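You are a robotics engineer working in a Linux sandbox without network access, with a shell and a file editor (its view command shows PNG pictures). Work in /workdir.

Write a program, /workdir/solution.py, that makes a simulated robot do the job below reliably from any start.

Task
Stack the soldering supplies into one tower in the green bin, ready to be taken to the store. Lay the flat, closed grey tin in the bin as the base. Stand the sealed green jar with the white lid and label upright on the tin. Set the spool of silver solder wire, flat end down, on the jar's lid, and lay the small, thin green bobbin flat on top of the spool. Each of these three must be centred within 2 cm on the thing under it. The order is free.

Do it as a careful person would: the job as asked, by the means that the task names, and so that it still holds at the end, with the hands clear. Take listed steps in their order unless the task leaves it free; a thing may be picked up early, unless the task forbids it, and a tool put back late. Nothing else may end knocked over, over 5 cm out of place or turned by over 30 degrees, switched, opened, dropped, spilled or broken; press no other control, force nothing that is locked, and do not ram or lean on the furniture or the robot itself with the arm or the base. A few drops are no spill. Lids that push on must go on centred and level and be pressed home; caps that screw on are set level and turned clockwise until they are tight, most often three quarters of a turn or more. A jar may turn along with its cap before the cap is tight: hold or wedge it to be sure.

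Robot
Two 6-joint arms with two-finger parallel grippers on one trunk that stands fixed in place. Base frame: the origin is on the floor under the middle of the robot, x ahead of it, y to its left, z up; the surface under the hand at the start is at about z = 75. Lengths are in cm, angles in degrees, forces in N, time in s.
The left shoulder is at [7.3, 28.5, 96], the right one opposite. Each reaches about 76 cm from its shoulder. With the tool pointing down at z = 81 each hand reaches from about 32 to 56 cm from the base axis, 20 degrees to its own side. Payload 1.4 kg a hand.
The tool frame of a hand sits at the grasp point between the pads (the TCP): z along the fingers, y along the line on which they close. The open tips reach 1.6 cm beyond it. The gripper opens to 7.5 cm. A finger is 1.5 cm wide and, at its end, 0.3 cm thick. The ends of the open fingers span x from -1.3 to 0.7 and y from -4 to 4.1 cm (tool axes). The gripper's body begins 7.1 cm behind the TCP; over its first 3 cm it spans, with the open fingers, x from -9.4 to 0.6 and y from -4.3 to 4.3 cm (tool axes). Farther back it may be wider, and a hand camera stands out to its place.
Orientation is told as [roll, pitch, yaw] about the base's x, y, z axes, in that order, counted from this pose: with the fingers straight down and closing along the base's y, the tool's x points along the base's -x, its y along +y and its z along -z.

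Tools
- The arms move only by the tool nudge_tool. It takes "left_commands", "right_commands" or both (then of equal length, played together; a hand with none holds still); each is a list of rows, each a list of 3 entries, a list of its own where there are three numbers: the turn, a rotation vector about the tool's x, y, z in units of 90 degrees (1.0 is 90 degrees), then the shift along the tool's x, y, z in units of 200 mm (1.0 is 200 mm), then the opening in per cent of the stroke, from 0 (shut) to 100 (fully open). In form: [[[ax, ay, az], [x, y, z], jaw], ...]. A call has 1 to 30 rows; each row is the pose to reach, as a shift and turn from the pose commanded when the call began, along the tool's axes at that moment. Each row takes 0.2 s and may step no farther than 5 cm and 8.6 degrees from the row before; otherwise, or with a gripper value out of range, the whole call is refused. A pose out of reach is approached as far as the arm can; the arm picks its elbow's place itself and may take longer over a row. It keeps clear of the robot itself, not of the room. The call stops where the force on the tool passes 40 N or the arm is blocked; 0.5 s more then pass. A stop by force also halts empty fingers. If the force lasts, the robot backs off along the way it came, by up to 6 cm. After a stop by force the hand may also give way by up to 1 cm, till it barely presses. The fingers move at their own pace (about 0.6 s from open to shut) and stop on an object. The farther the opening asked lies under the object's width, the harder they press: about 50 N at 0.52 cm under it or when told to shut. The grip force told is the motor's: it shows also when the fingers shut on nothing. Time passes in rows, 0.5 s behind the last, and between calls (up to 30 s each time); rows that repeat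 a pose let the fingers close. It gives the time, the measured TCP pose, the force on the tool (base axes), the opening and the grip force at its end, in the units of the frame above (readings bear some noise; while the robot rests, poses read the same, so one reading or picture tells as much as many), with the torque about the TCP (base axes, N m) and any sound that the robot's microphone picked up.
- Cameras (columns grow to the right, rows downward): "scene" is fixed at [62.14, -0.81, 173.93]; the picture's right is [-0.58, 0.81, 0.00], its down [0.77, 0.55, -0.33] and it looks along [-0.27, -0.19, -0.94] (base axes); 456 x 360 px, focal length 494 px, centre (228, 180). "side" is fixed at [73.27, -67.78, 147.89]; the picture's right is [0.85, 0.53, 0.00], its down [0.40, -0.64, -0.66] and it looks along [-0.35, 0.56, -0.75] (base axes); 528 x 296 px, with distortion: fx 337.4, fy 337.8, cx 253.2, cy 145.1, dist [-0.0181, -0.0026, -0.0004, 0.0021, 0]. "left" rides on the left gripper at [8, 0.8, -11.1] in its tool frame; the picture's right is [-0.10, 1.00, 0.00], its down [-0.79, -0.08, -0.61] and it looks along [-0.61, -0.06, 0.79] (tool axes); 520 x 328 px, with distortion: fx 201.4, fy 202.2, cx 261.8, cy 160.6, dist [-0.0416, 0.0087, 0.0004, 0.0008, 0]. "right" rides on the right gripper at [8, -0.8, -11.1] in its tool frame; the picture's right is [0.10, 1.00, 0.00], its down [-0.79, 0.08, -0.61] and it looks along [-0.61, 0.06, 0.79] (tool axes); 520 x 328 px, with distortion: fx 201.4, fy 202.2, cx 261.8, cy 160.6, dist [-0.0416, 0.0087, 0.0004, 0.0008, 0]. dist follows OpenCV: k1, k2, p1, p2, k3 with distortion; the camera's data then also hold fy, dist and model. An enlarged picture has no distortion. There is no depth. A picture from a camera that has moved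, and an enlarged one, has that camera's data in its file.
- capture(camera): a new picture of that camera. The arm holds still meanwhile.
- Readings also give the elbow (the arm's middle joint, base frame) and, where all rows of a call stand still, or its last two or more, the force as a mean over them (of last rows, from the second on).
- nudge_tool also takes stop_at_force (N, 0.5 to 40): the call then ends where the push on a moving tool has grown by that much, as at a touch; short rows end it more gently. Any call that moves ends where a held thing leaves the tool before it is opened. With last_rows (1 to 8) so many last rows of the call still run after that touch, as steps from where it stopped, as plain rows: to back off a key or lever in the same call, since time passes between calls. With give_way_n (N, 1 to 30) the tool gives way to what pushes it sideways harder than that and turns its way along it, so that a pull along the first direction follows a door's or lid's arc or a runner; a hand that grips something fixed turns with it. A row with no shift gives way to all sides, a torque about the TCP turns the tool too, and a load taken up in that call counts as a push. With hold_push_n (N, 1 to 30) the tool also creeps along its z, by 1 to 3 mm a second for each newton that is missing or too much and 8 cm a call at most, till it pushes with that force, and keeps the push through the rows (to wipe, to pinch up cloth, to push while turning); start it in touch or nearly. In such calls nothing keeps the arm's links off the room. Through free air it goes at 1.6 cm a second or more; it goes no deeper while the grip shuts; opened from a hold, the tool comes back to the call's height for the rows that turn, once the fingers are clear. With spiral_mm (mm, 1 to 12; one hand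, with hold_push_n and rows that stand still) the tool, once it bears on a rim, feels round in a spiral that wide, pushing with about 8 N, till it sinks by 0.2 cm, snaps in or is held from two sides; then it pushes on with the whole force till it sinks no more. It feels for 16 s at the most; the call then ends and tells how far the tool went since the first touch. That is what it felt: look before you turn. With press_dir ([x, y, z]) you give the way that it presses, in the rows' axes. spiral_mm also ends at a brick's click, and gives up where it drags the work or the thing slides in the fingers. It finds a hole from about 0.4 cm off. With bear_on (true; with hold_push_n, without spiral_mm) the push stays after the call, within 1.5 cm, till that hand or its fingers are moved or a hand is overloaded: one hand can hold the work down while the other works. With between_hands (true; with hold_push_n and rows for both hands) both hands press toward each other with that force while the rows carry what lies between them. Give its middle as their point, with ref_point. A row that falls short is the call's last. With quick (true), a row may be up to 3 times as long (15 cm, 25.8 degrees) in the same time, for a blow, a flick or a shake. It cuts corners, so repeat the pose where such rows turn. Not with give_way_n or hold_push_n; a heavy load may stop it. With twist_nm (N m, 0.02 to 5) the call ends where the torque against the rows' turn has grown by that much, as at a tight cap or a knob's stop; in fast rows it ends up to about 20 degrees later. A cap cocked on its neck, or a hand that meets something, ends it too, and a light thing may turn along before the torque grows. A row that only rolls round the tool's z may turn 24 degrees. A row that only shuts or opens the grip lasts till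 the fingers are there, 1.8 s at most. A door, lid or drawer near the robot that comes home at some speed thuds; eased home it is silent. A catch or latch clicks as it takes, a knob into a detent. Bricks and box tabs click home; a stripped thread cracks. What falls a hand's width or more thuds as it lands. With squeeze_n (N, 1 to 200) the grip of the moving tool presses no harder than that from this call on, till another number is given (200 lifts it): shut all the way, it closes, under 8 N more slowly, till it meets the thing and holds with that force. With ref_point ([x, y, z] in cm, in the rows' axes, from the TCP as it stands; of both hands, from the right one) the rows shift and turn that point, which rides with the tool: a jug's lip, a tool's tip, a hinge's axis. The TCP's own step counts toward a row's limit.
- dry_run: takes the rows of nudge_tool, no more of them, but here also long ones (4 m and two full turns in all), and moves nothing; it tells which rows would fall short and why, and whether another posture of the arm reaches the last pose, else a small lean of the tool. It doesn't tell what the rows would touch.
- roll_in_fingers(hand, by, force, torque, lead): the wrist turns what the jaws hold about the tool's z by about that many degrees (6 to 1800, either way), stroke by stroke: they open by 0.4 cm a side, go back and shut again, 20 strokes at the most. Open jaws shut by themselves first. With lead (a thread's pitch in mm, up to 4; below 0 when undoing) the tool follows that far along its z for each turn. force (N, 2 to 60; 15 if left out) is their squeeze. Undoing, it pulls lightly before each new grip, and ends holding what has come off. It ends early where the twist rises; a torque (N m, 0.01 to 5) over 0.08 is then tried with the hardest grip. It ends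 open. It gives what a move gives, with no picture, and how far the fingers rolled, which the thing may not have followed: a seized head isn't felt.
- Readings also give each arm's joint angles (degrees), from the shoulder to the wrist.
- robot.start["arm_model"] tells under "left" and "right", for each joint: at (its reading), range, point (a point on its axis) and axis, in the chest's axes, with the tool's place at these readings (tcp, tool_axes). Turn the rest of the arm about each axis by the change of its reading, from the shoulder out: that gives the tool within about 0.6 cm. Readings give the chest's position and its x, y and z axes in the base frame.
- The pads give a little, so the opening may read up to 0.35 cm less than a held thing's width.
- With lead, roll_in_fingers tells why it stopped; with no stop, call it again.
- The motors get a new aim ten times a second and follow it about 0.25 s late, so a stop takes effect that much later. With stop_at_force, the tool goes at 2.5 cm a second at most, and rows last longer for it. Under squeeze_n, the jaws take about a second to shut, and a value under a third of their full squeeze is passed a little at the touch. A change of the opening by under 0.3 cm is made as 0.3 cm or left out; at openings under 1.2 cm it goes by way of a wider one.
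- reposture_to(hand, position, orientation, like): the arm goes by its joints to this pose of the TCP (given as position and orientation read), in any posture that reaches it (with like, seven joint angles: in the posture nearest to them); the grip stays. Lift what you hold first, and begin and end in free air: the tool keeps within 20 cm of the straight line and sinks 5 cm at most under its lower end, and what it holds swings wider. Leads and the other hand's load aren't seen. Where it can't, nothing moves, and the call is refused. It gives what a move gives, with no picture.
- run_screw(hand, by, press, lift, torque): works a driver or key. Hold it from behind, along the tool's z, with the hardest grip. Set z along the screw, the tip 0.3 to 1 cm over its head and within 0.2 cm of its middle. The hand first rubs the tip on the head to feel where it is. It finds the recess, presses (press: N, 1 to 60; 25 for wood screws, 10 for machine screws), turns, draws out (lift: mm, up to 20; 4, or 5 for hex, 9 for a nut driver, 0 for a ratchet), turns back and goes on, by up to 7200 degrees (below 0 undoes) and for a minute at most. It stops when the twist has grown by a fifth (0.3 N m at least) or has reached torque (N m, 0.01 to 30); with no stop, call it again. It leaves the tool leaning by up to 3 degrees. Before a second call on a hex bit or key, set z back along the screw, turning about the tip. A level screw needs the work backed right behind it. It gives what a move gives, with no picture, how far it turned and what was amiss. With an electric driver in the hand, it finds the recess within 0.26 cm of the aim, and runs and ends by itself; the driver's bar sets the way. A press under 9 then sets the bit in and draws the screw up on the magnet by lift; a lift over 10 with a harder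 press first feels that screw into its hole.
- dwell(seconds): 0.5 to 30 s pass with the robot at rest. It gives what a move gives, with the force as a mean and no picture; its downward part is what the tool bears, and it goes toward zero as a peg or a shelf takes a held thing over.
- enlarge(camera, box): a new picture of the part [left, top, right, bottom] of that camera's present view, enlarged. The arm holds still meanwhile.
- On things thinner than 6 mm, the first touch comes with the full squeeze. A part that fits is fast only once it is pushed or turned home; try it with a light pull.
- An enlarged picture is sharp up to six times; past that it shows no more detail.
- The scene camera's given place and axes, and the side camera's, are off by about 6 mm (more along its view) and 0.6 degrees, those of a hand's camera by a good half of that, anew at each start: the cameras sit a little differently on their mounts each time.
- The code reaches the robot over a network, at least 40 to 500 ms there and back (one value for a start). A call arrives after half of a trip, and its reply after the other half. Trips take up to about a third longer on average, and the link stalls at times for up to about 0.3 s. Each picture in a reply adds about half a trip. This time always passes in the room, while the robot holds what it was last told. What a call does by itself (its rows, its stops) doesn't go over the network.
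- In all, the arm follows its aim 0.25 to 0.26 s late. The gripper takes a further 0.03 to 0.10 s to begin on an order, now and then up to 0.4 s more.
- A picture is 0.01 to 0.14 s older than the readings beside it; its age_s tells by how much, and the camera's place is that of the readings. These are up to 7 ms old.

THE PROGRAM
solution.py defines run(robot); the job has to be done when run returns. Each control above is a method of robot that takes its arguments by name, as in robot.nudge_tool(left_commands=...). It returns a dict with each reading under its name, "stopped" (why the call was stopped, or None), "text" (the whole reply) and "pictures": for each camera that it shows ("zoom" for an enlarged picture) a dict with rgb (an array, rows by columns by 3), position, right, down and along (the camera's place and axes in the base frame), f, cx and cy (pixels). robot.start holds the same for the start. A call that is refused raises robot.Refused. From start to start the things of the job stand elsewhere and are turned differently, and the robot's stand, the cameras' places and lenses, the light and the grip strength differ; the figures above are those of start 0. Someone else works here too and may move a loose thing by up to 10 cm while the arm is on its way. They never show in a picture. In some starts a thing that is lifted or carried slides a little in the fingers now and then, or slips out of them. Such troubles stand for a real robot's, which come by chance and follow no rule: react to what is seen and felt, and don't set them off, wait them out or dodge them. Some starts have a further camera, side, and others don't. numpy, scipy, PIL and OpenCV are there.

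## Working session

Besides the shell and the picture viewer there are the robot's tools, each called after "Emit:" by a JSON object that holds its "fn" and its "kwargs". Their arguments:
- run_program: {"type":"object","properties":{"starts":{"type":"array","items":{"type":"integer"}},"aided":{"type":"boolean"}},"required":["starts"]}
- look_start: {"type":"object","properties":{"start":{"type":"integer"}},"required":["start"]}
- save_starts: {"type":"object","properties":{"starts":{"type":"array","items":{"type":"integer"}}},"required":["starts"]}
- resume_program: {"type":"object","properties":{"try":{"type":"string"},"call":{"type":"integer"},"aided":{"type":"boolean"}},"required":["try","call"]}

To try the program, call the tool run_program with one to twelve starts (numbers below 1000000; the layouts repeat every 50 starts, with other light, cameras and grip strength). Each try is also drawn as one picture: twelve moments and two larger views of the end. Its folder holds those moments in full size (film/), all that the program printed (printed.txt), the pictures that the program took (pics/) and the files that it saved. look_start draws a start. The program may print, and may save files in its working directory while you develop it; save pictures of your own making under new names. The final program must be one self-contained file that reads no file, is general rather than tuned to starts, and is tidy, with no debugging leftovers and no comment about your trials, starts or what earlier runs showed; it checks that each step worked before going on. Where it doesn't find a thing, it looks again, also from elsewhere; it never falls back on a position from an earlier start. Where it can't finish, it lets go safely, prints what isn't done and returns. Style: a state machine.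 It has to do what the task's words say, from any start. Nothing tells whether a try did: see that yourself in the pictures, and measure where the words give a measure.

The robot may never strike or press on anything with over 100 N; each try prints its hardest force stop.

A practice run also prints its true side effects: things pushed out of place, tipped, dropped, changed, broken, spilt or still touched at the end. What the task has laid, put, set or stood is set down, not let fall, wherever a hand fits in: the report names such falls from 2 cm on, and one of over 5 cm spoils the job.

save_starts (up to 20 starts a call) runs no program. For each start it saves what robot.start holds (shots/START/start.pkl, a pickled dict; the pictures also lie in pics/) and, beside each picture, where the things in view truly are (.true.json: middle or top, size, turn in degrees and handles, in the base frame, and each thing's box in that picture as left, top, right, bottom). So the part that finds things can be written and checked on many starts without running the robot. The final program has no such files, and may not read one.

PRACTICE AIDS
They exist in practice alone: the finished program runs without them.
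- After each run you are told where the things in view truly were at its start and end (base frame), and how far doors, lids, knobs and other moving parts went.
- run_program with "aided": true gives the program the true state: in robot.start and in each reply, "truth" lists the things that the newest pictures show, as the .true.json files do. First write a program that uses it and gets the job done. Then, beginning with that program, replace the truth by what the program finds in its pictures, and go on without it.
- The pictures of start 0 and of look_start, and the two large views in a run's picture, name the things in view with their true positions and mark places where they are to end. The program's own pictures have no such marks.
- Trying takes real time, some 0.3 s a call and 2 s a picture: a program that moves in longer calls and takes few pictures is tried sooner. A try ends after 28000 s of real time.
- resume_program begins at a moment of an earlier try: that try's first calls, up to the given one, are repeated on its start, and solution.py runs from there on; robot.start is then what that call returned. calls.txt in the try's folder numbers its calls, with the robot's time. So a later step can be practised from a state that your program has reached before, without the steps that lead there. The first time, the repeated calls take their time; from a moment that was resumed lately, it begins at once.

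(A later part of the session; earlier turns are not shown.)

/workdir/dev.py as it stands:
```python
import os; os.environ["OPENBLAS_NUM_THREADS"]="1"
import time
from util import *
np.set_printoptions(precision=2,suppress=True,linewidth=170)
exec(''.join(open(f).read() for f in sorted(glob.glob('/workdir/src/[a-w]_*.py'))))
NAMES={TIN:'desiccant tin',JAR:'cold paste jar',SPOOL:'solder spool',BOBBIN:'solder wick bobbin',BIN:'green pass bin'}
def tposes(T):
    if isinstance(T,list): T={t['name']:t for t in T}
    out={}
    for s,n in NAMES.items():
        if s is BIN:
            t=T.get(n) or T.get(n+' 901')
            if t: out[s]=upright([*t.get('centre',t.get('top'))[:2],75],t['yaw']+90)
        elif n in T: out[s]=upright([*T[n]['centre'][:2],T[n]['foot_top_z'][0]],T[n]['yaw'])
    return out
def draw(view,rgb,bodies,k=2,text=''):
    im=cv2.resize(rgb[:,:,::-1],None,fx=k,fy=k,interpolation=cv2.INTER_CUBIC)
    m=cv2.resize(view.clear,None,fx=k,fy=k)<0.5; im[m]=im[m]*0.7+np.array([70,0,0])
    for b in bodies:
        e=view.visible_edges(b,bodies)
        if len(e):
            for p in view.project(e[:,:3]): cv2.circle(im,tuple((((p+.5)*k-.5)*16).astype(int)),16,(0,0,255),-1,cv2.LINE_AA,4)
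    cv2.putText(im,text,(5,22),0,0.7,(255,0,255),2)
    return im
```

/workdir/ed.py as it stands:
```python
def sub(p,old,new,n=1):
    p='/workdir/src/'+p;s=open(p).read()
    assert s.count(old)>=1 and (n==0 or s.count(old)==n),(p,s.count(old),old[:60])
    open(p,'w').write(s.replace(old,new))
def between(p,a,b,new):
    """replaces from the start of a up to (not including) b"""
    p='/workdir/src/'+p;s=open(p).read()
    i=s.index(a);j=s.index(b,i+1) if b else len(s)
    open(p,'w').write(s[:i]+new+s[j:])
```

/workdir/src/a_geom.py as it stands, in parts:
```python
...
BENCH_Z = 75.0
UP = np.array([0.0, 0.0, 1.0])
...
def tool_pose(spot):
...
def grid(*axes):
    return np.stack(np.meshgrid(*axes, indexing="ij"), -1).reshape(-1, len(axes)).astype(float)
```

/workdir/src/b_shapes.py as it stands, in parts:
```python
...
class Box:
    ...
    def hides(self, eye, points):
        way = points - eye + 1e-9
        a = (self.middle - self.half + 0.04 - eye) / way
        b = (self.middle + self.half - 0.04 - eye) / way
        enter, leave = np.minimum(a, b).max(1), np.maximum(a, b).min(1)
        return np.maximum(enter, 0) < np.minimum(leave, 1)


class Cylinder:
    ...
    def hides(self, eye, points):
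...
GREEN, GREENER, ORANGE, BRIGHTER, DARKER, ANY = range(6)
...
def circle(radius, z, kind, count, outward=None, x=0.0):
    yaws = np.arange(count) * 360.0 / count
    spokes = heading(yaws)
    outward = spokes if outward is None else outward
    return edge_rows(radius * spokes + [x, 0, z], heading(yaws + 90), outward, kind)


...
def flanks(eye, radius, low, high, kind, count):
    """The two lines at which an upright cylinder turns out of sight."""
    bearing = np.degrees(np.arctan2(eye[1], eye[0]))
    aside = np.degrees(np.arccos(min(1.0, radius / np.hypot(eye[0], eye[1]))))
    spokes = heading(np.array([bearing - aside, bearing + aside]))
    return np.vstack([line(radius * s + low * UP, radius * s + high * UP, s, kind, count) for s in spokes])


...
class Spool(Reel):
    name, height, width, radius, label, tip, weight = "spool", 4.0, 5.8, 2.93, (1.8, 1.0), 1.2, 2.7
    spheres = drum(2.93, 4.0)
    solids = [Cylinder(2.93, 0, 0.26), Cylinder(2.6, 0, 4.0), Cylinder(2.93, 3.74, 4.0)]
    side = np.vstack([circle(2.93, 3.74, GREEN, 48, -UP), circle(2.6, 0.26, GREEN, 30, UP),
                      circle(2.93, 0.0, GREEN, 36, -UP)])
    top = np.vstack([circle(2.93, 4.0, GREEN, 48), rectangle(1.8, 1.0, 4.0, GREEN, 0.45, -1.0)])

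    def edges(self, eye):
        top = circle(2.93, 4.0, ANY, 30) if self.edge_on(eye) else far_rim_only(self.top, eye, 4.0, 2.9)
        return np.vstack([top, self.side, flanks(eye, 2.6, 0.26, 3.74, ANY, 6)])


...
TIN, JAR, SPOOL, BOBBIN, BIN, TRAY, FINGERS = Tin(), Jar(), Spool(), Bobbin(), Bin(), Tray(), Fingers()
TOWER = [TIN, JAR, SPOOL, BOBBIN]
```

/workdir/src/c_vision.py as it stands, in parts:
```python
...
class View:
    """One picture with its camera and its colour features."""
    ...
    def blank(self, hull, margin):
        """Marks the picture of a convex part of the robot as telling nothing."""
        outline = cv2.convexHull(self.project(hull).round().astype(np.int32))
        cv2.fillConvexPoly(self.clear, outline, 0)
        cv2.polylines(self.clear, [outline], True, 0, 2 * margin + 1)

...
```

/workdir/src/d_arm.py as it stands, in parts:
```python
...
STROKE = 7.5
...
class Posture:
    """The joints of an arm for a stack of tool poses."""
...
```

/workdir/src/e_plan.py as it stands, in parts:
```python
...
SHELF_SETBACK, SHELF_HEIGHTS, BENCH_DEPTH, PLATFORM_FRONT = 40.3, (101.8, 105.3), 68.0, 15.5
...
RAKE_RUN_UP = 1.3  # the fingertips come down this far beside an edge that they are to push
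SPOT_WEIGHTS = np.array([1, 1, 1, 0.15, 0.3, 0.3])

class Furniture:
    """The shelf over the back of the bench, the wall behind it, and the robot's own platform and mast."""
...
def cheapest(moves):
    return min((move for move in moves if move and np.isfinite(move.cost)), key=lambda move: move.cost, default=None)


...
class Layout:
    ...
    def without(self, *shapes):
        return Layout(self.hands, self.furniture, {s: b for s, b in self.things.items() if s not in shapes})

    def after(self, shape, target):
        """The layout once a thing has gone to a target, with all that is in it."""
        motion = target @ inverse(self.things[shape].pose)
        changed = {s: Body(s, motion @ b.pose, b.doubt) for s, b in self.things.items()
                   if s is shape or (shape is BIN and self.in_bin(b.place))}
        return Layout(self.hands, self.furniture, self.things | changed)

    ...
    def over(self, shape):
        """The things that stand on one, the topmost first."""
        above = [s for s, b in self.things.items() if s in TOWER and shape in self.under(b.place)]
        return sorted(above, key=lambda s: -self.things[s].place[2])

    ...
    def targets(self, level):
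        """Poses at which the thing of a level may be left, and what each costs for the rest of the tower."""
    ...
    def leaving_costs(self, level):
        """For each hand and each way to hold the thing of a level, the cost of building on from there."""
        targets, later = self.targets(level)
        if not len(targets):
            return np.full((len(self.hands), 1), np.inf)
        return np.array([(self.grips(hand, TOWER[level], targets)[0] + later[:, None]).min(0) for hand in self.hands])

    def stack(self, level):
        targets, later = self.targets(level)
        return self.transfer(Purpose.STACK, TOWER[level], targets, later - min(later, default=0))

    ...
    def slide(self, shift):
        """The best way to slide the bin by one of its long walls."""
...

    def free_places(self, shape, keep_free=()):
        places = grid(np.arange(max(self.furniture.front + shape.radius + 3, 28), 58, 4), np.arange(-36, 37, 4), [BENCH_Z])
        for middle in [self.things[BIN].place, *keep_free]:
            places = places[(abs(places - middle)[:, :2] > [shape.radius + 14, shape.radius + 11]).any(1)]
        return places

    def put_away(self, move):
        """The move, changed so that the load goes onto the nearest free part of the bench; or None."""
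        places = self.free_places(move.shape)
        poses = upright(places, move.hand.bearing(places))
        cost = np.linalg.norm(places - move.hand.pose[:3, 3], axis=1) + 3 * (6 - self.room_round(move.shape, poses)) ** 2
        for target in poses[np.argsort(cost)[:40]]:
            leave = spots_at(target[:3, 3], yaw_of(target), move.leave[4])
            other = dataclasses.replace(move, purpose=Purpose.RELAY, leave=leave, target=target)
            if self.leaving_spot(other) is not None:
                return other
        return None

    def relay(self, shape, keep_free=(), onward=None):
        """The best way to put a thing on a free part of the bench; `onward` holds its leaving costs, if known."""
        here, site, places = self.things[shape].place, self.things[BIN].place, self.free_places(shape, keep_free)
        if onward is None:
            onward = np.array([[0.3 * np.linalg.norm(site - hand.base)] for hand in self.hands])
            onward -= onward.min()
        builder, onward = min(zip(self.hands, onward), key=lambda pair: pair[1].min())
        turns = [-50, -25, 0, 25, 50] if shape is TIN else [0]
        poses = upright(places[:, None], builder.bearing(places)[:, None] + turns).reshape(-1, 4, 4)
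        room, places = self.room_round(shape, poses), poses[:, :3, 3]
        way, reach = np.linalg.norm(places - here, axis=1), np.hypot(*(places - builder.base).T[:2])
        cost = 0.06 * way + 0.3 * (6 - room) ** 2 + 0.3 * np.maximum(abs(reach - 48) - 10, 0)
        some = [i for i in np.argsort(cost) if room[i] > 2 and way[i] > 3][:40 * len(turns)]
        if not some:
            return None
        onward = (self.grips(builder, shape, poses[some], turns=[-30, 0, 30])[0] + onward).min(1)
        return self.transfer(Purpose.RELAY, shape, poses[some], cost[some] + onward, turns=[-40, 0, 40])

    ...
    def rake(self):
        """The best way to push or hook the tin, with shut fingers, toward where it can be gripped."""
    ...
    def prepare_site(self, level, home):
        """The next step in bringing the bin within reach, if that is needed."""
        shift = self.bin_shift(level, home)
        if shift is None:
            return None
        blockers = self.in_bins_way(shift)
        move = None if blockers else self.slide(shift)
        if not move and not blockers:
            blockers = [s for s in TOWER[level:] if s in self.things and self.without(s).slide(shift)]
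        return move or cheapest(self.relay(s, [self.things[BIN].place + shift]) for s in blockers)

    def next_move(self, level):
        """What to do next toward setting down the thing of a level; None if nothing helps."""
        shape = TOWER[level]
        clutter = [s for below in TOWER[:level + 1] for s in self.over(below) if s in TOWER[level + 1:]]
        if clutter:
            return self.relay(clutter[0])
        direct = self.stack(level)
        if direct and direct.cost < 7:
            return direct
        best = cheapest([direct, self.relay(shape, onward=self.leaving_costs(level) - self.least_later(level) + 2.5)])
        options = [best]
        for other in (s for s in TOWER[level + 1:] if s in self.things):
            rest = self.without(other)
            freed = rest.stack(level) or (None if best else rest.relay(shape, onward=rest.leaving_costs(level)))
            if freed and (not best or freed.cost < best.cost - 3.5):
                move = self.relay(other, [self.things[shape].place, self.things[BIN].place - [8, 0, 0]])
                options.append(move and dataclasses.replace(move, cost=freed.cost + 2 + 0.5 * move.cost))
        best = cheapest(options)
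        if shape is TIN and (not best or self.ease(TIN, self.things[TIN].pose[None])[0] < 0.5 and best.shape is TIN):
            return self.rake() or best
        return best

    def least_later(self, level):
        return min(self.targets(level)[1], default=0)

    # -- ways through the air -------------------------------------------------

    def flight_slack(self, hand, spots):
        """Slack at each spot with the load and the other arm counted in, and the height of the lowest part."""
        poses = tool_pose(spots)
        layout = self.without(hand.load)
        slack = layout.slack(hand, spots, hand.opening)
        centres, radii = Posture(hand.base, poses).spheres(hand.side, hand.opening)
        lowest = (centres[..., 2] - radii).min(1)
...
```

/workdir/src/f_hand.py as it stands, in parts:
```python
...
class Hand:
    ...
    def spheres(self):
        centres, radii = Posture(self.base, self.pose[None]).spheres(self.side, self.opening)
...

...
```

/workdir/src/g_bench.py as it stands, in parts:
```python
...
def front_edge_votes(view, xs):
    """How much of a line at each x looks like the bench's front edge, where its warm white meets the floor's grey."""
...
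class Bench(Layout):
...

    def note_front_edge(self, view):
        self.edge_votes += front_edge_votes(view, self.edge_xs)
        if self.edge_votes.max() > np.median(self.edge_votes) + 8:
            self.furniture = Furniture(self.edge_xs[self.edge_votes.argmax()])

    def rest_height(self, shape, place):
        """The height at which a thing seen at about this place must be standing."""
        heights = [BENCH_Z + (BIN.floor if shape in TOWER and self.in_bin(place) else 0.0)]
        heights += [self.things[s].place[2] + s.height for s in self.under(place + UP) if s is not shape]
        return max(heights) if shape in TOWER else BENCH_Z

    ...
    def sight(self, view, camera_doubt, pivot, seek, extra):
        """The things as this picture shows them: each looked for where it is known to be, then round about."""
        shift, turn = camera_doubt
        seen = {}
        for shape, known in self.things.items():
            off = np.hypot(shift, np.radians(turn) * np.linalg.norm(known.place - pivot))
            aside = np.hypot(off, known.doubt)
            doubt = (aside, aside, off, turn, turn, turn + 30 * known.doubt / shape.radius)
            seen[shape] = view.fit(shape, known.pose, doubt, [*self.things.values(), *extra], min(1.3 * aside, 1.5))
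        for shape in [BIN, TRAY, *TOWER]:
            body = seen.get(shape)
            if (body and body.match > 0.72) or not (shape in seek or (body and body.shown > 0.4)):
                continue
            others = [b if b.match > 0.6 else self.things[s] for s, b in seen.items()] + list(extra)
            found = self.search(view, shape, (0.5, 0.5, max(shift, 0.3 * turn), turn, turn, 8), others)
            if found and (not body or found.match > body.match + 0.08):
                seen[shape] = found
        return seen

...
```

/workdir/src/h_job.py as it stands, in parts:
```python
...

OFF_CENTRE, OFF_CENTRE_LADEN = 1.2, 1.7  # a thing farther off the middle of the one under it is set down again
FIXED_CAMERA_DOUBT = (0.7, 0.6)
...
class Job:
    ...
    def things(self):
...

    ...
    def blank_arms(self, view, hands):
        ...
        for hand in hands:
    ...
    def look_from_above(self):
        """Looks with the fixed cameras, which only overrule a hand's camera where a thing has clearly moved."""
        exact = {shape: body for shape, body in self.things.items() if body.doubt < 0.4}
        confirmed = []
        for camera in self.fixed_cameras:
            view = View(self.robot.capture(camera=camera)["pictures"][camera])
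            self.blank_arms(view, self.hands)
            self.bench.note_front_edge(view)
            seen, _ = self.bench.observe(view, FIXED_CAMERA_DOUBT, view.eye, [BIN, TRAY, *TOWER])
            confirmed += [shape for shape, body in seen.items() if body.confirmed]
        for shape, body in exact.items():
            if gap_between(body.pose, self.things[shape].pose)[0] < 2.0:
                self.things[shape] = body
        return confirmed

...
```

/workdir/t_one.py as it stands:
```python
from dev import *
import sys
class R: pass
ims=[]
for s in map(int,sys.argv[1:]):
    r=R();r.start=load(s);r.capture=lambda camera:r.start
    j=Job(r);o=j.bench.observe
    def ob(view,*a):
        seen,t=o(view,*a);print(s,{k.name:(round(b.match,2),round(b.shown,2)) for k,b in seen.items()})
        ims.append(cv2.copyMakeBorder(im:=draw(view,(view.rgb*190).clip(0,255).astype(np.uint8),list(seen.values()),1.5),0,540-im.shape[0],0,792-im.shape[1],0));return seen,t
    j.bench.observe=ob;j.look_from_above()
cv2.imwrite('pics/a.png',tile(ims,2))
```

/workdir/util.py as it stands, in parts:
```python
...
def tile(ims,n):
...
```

View /workdir/pics/a.png

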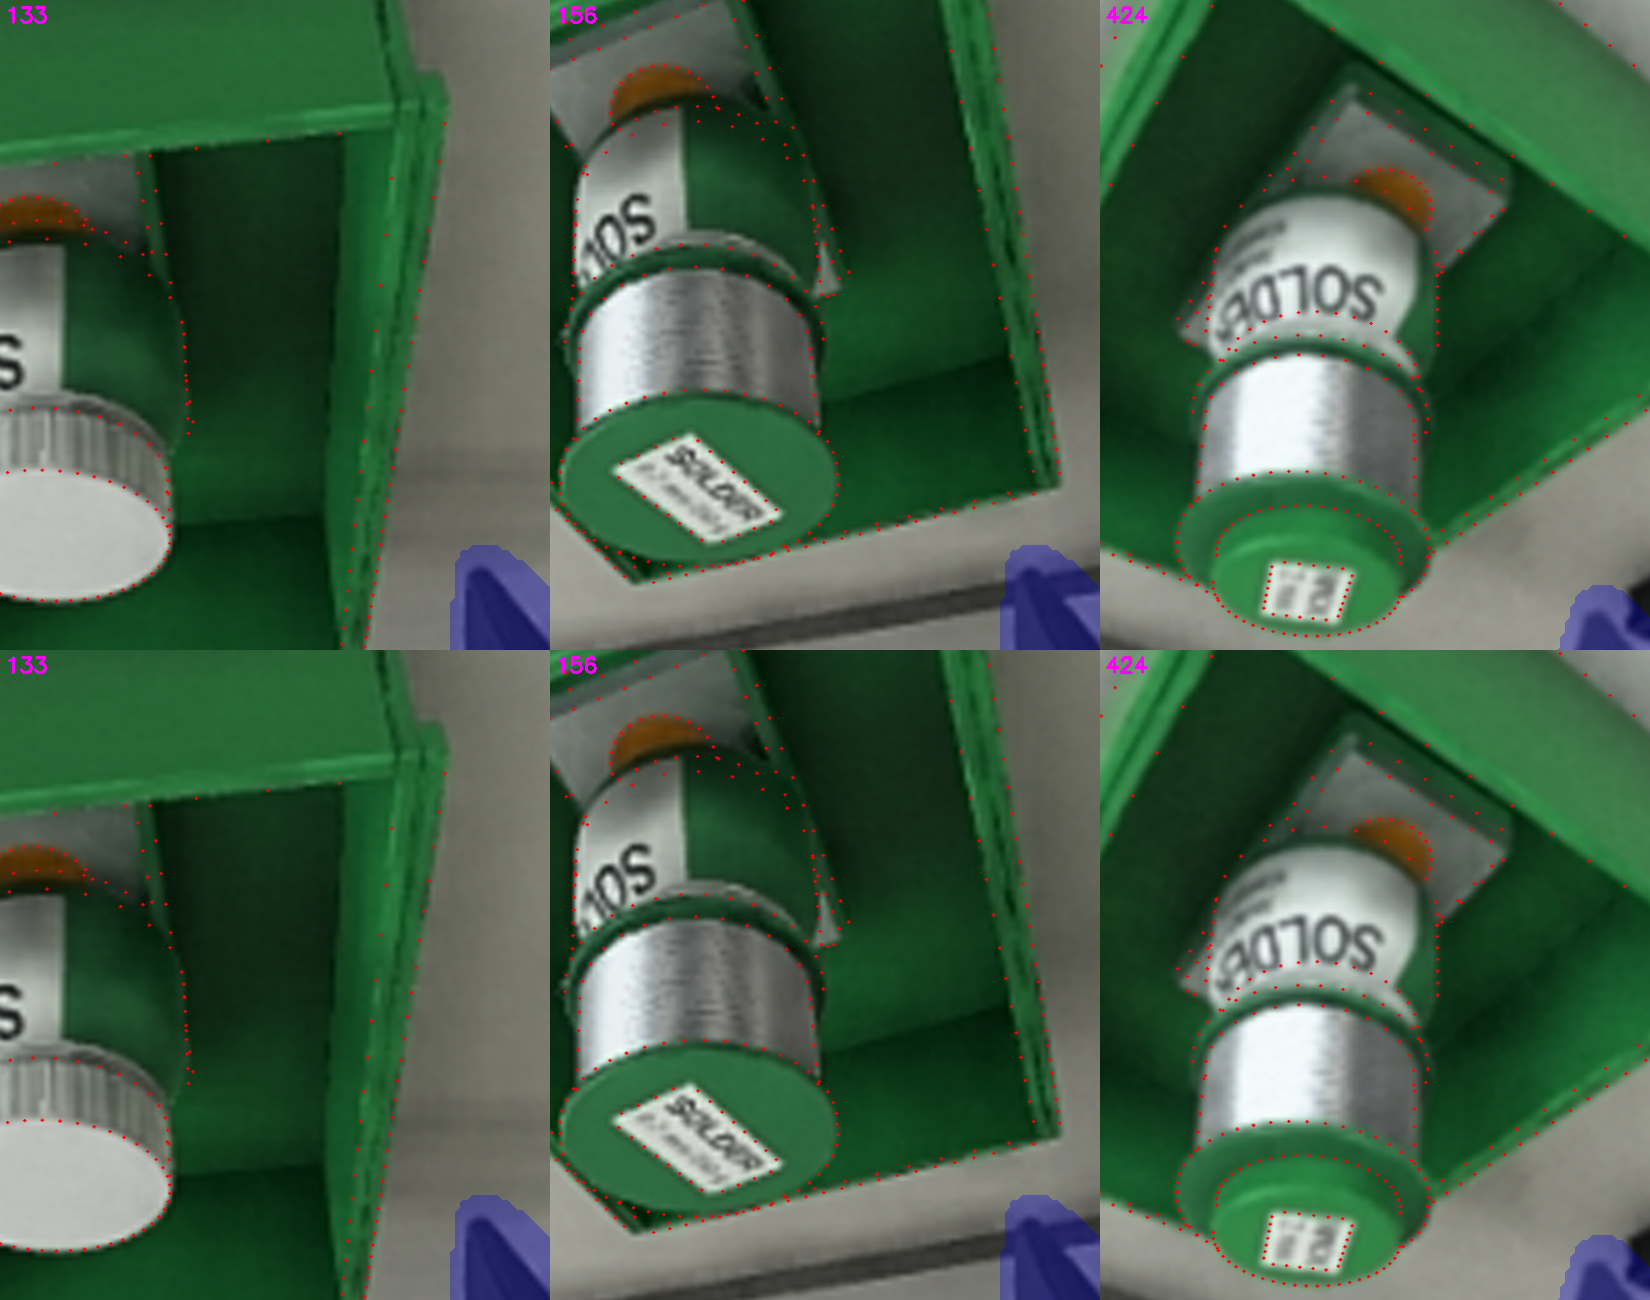

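```bash
cd /workdir && python3 - <<'E'
from ed import *
sub('b_shapes.py','Cylinder(2.6, 0, 4.0)','Cylinder(2.63, 0, 4.0)')
sub('b_shapes.py','circle(2.6, 0.26, GREEN','circle(2.63, 0.26, GREEN')
sub('b_shapes.py','flanks(eye, 2.6, 0.26','flanks(eye, 2.63, 0.26')
sub('g_bench.py','''            if (body and body.match > 0.72) or not''','''            if body and self.over(shape):
                body.match *= body.match > 0.8  # the little that shows of a covered thing is easily mistaken
                continue
            if (body and body.match > 0.72) or not''')
between('g_bench.py','    def note_front_edge','    def rest_height','''    def find_furniture(self, views):
        """Places the bench by its front edge in the fixed cameras' pictures, and marks in them what the shelf hides."""
        self.edge_votes += sum(front_edge_votes(view, self.edge_xs) for view in views)
        if self.edge_votes.max() > np.median(self.edge_votes) + 8:
            self.furniture = Furniture(self.edge_xs[self.edge_votes.argmax()])
            shelf = self.furniture.front + np.array([SHELF_SETBACK, BENCH_DEPTH])
            for view, y in itertools.product(views, range(-80, 80, 10)):
                view.blank(grid(shelf, [y, y + 10], SHELF_HEIGHTS), 1)

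''')
between('h_job.py','        confirmed = []\n','            seen, _ = self','''        views = [View(self.robot.capture(camera=camera)["pictures"][camera]) for camera in self.fixed_cameras]
        for view in views:
            self.blank_arms(view, self.hands)
        self.bench.find_furniture(views)
        confirmed = []
        for view in views:
''')
sub('h_job.py','OFF_CENTRE_LADEN = 1.2, 1.7','OFF_CENTRE_LADEN = 1.5, 1.8')
E
python3 t_obs.py | grep -v "{'tray': [0-9.None]*}"; python3 t_plan.py > plan0.txt; grep -E "RELAY|RAKE|SLIDE|FAIL|c[1-9][0-9]" plan0.txt | cut -c1-330
```

```text
1 25.0 {'tin': 2.8, 'spool': None, 'tray': 5.2}
21 29.5 {'tin': 4.4}
26 24.75 {'spool': None}
28 20.0 {'spool': None}
37 29.75 {'spool': 2.6, 'tray': 4.9}
46 25.25 {'tin': None, 'tray': None}
[0.9 1.8] 46.47419881820679
1 4s RAKE(-2,3) tin r l0 b52 c3|RELAY(-8,1) jar l l20 c15|tin r l50 c12|jar l l41 c2|spo l l44 c3|bob l l44 c2
3 11s RELAY(0,5) spo l l20 c0|RELAY(-16,1) jar l l20 c1|SLIDE(-15,0) bin l l44 c5|tin r l41 c9|jar l l25 c0|spo l l25 c0|bob r l38 c2|back l l36 c2
4 2s RELAY(-5,25) jar r l20 c15|tin r l50 c13|jar r l25 c0|spo r l25 c0|bob r l25 c0
5 12s RELAY(-19,1) jar l l25 c1|SLIDE(-12,3) bin r l56 c9|RAKE(-3,-4) tin r l0 b-60 c-8|RAKE(0,-2) tin r l0 b-52 c3|RAKE(-4,-4) tin r l0 b60 c9|RAKE(-6,2) tin r l0 b52 c3|tin r l47 c7|jar l l34 c1|spo l l34 c1|bob l l34 c1|back l l48 c5
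6 2s RELAY(-4,-2) tin r l30 c5|tin l l20 c1|jar l l20 c0|spo l l20 c0|bob l l20 c0
8 2s RELAY(-8,2) tin r l41 c9|tin l l25 c2|jar l l20 c0|spo l l20 c1|bob l l20 c0
9 2s RELAY(-4,7) tin r l20 c7|tin l l25 c3|jar l l30 c0|spo l l30 c0|bob l l25 c0
13 7s RELAY(-2,12) spo l l25 c1|RELAY(-16,2) jar r l20 c1|SLIDE(-15,3) bin r l40 c3|tin r l30 c3|jar l l25 c0|spo l l25 c0|bob l l30 c1|back l l32 c2
14 2s RELAY(-22,-3) tin l l44 c9|tin l l20 c1|jar l l20 c0|spo l l20 c0|bob l l20 c0
16 1s RELAY(-24,0) tin r l30 c8|tin l l25 c3|jar l l30 c0|spo l l30 c0|bob l l30 c0
17 3s RAKE(-4,1) tin r l0 b-40 c-1|RELAY(-23,-11) tin r l41 c9|tin l l20 c1|jar l l20 c0|spo l l20 c0|bob l l20 c0
18 2s RELAY(-10,1) tin r l47 c10|tin l l20 c2|jar l l20 c0|spo l l20 c1|bob l l20 c0
19 12s RELAY(4,7) spo l l20 c1|RELAY(-14,-3) jar r l25 c1|SLIDE(-15,0) bin r l56 c11|RAKE(-6,4) tin r l0 b52 c1|RELAY(-14,-8) tin r l50 c19|tin r l25 c2|jar r l30 c0|spo l l30 c0|bob r l30 c1|back l l52 c7
21 1s RELAY(-20,0) tin r l47 c11|tin r l25 c3|jar r l30 c0|spo r l30 c0|bob r l30 c0
22 2s RELAY(-10,-1) tin r l47 c13|tin l l25 c2|jar l l25 c0|spo l l25 c0|bob l l25 c0
25 2s RELAY(-5,-1) tin l l34 c11|tin l l20 c1|jar l l20 c0|spo l l25 c0|bob l l20 c0
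27 3s RELAY(-3,4) tin r l20 c5|tin l l20 c1|jar l l20 c0|spo l l20 c0|bob l l20 c0
28 2s RELAY(-14,-1) tin r l47 c11|tin l l20 c2|jar l l20 c0|spo l l20 c0|bob l l20 c0
29 6s SLIDE(-3,0) bin l l36 c2|RELAY(-23,19) tin r l30 c14|RELAY(-10,13) jar l l20 c8|RELAY(4,0) tin l l20 c8|tin l l38 c4|jar l l41 c2|spo l l41 c2|bob l l41 c2
30 2s RELAY(-1,5) tin r l20 c5|tin l l20 c1|jar l l20 c0|spo l l20 c0|bob l l20 c0
31 10s RAKE(-5,0) tin r l0 b60 c-19|RAKE(-1,1) tin r l0 b52 c-1|RAKE(-3,3) tin r l0 b52 c3|RELAY(-9,1) jar l l20 c23|RELAY(-18,1) tin r l47 c15|tin l l41 c6|jar l l47 c3|spo l l50 c5|bob l l47 c5
33 10s RELAY(-16,2) jar r l20 c1|SLIDE(-15,3) bin l l44 c4|RAKE(-1,-1) tin r l0 b-40 c-2|RELAY(-4,-20) jar l l25 c11|tin r l47 c8|jar l l25 c0|spo l l30 c0|bob l l30 c0|back l l36 c2
34 1s RELAY(-20,0) tin r l47 c10|tin l l20 c2|jar l l25 c0|spo l l25 c0|bob l l25 c2
35 6s RELAY(-14,-2) jar r l34 c2|SLIDE(-15,-3) bin r l56 c8|RAKE(-1,1) tin r l0 b52 c1|RELAY(-8,0) jar l l20 c11|tin r l47 c9|jar r l38 c1|spo l l47 c3|bob r l41 c2|back r l48 c6
37 5s RELAY(-16,0) jar l l30 c1|SLIDE(-15,3) bin l l56 c10|RAKE(-4,1) tin r l0 b52 c-6|RELAY(-20,-5) tin r l41 c10|tin l l30 c3|jar l l30 c0|spo l l34 c2|bob l l34 c1|back l l48 c6
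38 1s RELAY(-9,-7) tin r l34 c6|tin l l20 c2|jar l l20 c0|spo l l20 c0|bob l l20 c0
44 2s RELAY(-6,-1) tin r l20 c5|tin l l20 c1|jar l l20 c0|spo l l20 c0|bob l l20 c0
45 2s RELAY(-2,4) tin r l34 c6|tin l l20 c2|jar l l20 c0|spo l l20 c0|bob l l20 c0
46 2s RELAY(10,-16) jar r l20 c12|tin r l50 c9|jar r l25 c0|spo r l25 c0|bob r l25 c1
47 2s RELAY(-3,1) tin r l25 c5|tin l l20 c2|jar l l20 c0|spo l l20 c0|bob l l20 c0
48 1s RELAY(-19,5) tin r l20 c7|tin l l25 c2|jar l l25 c0|spo l l30 c0|bob l l30 c0
49 2s RELAY(-16,-1) tin r l20 c6|tin l l20 c2|jar l l20 c0|spo l l20 c0|bob l l20 c0
```

```bash
cd /workdir && python3 - <<'E'
from ed import *
between('e_plan.py','    def free_places(self','    def put_away','''    def free_places(self, shape, later=None):
        """Places on the bench, away from the bin and out of the way of a later move."""
        places = grid(np.arange(max(self.furniture.front + shape.radius + 3, 28), 58, 4), np.arange(-36, 37, 4), [BENCH_Z])
        for middle in [self.things[BIN].place] + ([later.origin[:3, 3], later.target[:3, 3]] if later else []):
            places = places[(abs(places - middle)[:, :2] > [shape.radius + 14, shape.radius + 11]).any(1)]
        if later:
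            centres, radii = Posture(later.hand.base, tool_pose([later.take, later.leave])).spheres(later.hand.side, STROKE)
            gaps = cdist(places + shape.height / 2 * UP, centres.reshape(-1, 3)) - np.tile(radii, 2)
            places = places[gaps.min(1) > shape.radius + 3.5]
        return places

''')
sub('e_plan.py','def relay(self, shape, keep_free=(), onward=None):','def relay(self, shape, later=None, onward=None):')
sub('e_plan.py','self.free_places(shape, keep_free)','self.free_places(shape, later)')
sub('e_plan.py','self.relay(s, [self.things[BIN].place + shift]) for s in blockers)','self.relay(s, self.without(*TOWER).slide(shift)) for s in blockers)')
between('e_plan.py','    def next_move(self','    # -- ways through','''    def fetch(self, level):
        """The best way to take the thing of a level: straight to the tower, or else to a better place first."""
        direct = self.stack(level)
        if direct and direct.cost < EASY:
            return direct
        onward = self.leaving_costs(level) - min(self.targets(level)[1], default=0) + EXTRA_MOVE
        return cheapest([direct, self.relay(TOWER[level], onward=onward)])

    def next_move(self, level):
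        """What to do next toward setting down the thing of a level; None if nothing helps."""
        clutter = [s for below in TOWER[:level + 1] for s in self.over(below) if s in TOWER[level + 1:]]
        if clutter:
            return self.relay(clutter[0])
        best = self.fetch(level)
        if best and best.cost < EASY:
            return best
        helpers = [self.rake()] if TOWER[level] is TIN else []
        for other in (s for s in TOWER[level + 1:] if s in self.things):
            freed = self.without(other).fetch(level)
            if freed and (not best or freed.cost + EXTRA_MOVE < best.cost):
                helpers.append(self.relay(other, freed))
        options = [best]
        for move in filter(None, helpers):
            then = self.after(move.shape, move.target).fetch(level)
            cost = EXTRA_MOVE + 0.3 * max(move.cost, 0) + 0.2 * move.shape.weight + (then.cost if then else 50)
            options.append(dataclasses.replace(move, cost=cost))
        return cheapest(options)

''')
sub('e_plan.py','SPOT_WEIGHTS =','EASY, EXTRA_MOVE = 7.0, 3.0  # costs: of a move that needs no second thought, and of making one move more\nSPOT_WEIGHTS =')
E
python3 t_plan.py > plan1.txt; grep -E "RELAY|RAKE|SLIDE|FAIL|c[1-9][0-9]" plan1.txt | sed -E 's/\|(jar|spo|bob) [lr] l[0-9]+ c[0-3]//g' | cut -c1-330; python3 t_one.py 21 | sed 's/np.float64//g'
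```

```text
1 11s RAKE(-2,3) tin r l0 b52 c23|RELAY(-4,-7) jar l l20 c16|RAKE(-4,-1) tin r l0 b52 c11|tin r l44 c6
3 11s RELAY(0,9) spo l l20 c1|RELAY(-16,1) jar l l20 c1|SLIDE(-15,0) bin l l44 c5|tin r l41 c9|back l l36 c2
4 7s RAKE(-1,-1) tin r l0 b52 c15|RELAY(-7,1) tin r l47 c12|tin r l25 c3
5 16s RELAY(-19,1) jar l l25 c1|SLIDE(-12,3) bin r l56 c9|RAKE(-3,-4) tin r l0 b-60 c53|RAKE(0,-2) tin r l0 b-52 c54|RAKE(-4,-4) tin r l0 b60 c56|RAKE(-6,2) tin r l0 b52 c11|tin r l47 c7|back l l48 c5
6 1s RELAY(-4,-2) tin r l30 c6|tin l l20 c1
8 4s RELAY(-8,2) tin r l41 c10|tin l l25 c2
9 4s RELAY(-4,7) tin r l20 c7|tin l l25 c3
13 8s RELAY(-2,12) spo l l25 c1|RELAY(-16,2) jar r l20 c1|SLIDE(-15,3) bin r l40 c3|tin r l30 c3|back l l32 c2
14 4s RELAY(-22,-3) tin l l44 c10|tin l l20 c1
16 4s RELAY(-24,0) tin r l30 c8|tin l l25 c3
17 7s RAKE(-4,1) tin r l0 b-40 c13|RELAY(-23,-11) tin r l41 c10|tin l l20 c1
18 5s RELAY(-10,1) tin r l47 c10|tin l l20 c2
19 20s RELAY(-7,-12) spo l l20 c1|RELAY(-10,-15) jar r l25 c1|SLIDE(-15,0) bin r l56 c11|RAKE(-6,4) tin r l0 b52 c23|RAKE(-6,-4) tin r l0 b52 c16|RELAY(-8,-3) tin r l47 c11|tin r l25 c2|back l l52 c7
21 3s RELAY(-20,0) tin r l47 c12|tin r l25 c3
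22 7s RAKE(-3,-3) tin l l0 b52 c12|RELAY(-6,1) tin r l41 c8|tin l l25 c2
25 4s RAKE(-1,-4) tin r l40 c7|tin l l30 c3
27 2s RELAY(-3,4) tin r l20 c5|tin l l20 c1
28 4s RELAY(-14,-1) tin r l47 c11|tin l l20 c2
29 10s SLIDE(-3,0) bin l l36 c2|RELAY(-23,19) tin r l30 c14|tin l l34 c9
30 2s RELAY(-1,5) tin r l20 c6|tin l l20 c1
31 23s RAKE(-5,0) tin r l0 b60 c53|RAKE(-1,1) tin r l0 b52 c53|RAKE(-3,3) tin r l0 b52 c54|RAKE(-2,-1) tin r l0 b52 c54|RELAY(-1,5) jar l l20 c54|RELAY(-4,0) jar l l20 c18|RELAY(-16,2) tin r l44 c13|tin l l41 c6|spo l l50 c5|bob l l47 c5
33 17s RELAY(-16,2) jar r l20 c1|SLIDE(-15,3) bin l l44 c4|RAKE(-1,-1) tin r l0 b-40 c16|RELAY(-4,-3) jar l l20 c12|tin r l47 c8|back l l36 c2
34 4s RELAY(-20,0) tin r l47 c10|tin l l20 c2
35 12s RELAY(-14,2) jar r l34 c2|SLIDE(-15,-3) bin r l56 c8|RAKE(-1,1) tin r l0 b52 c16|RELAY(-15,-13) tin r l47 c13|tin r l30 c4|back r l48 c6
37 8s RELAY(-16,0) jar l l30 c1|SLIDE(-15,3) bin l l56 c10|RAKE(-4,1) tin r l0 b52 c13|RELAY(-20,-5) tin r l41 c10|tin l l30 c3|back l l48 c6
38 1s RELAY(-9,-7) tin r l34 c7|tin l l20 c2
44 1s RELAY(-6,-1) tin r l20 c5|tin l l20 c1
45 2s RELAY(-2,4) tin r l34 c6|tin l l20 c2
46 9s RELAY(-1,8) jar r l20 c14|tin r l50 c9
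47 2s RELAY(-3,1) tin r l25 c6|tin l l20 c2
48 3s RELAY(-19,5) tin r l20 c8|tin l l25 c2
49 2s RELAY(-16,-1) tin r l20 c6|tin l l20 c2
21 {'bin': ((0.97), (0.8)), 'tray': ((1.0), (0.59)), 'tin': ((0.63), (0.6)), 'jar': ((0.82), (1.0)), 'spool': ((0.67), (1.0)), 'bobbin': ((0.94), (0.87))}
21 {'bin': ((0.87), (0.79)), 'jar': ((0.71), (1.0)), 'tray': ((0.8), (1.0)), 'tin': ((0.69), (0.58)), 'bobbin': ((0.96), (1.0)), 'spool': ((0.65), (0.98))}
```

View /workdir/pics/a.png

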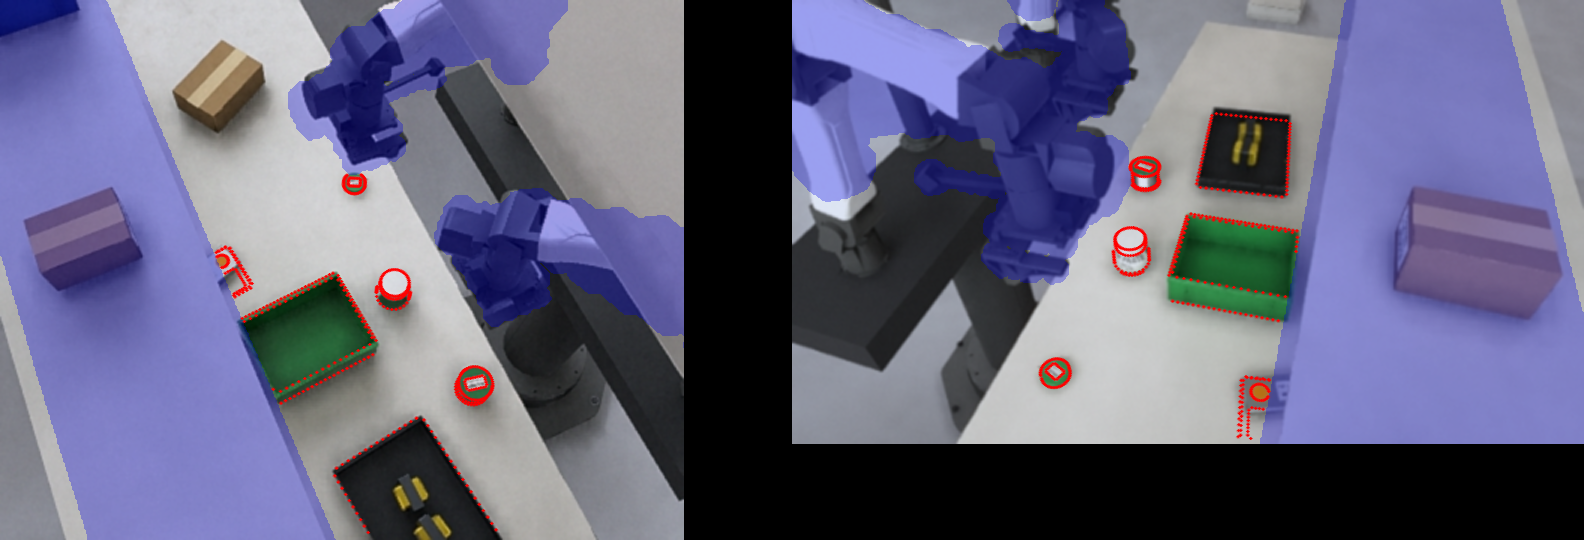

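```bash
cd /workdir && ls && wc -l src/* && cat build.sh && cat sm.sh
```

```text
build.sh
dev.py
ed.py
edge.pkl
fixed.pkl
held.pkl
kin0.py
meas.py
mk_held.py
pics
plan0.txt
plan1.txt
replay.py
rshow.py
runs
shots
show.py
sm.sh
solution.py
src
src_v1
start0
t_env.py
t_fing.py
t_fixed.py
t_hand.py
t_held.py
t_lag.py
t_obs.py
t_one.py
t_plan.py
t_prof.py
t_slide.py
util.py
   139 src/a_geom.py
   250 src/b_shapes.py
   294 src/c_vision.py
    92 src/d_arm.py
   490 src/e_plan.py
   190 src/f_hand.py
   142 src/g_bench.py
   367 src/h_job.py
    54 src/x_debug.py
    22 src/x_exp2.py
    22 src/x_exp3.py
    17 src/x_exp4.py
    30 src/x_probe.py
  2109 total
#!/bin/sh
cd /workdir
if [ "$1" = final ]; then cat src/[a-w]_*.py > solution.py; else cat src/[a-w]_*.py src/x_debug.py $1 > solution.py; fi
python3 -c "import ast;ast.parse(open('solution.py').read())" && wc -l solution.py
#!/bin/sh
# summary of runs: sm.sh 011 [start]
for d in runs/$1_start${2:-*}; do echo "== $d"; grep -vE "^  #|^\[(check|inspect)" $d/printed.txt | sed -E 's/ +/ /g; s/\. / /g; s/\.\]/]/g; s/\[choose -> APPROACH\] //; s/ cpu=[0-9]+//; s/ hand,//; s/set it on the tower/STACK/; s/put it down at a better place/RELAY/; s/push it to where it can be gripped/RAKE/; s/slide it along the bench/SLIDE/' | awk '/(STACK|RELAY|RAKE|SLIDE)$/{printf "%s ",$0;next}{print}' | cut -c1-${W:-210}; done
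```

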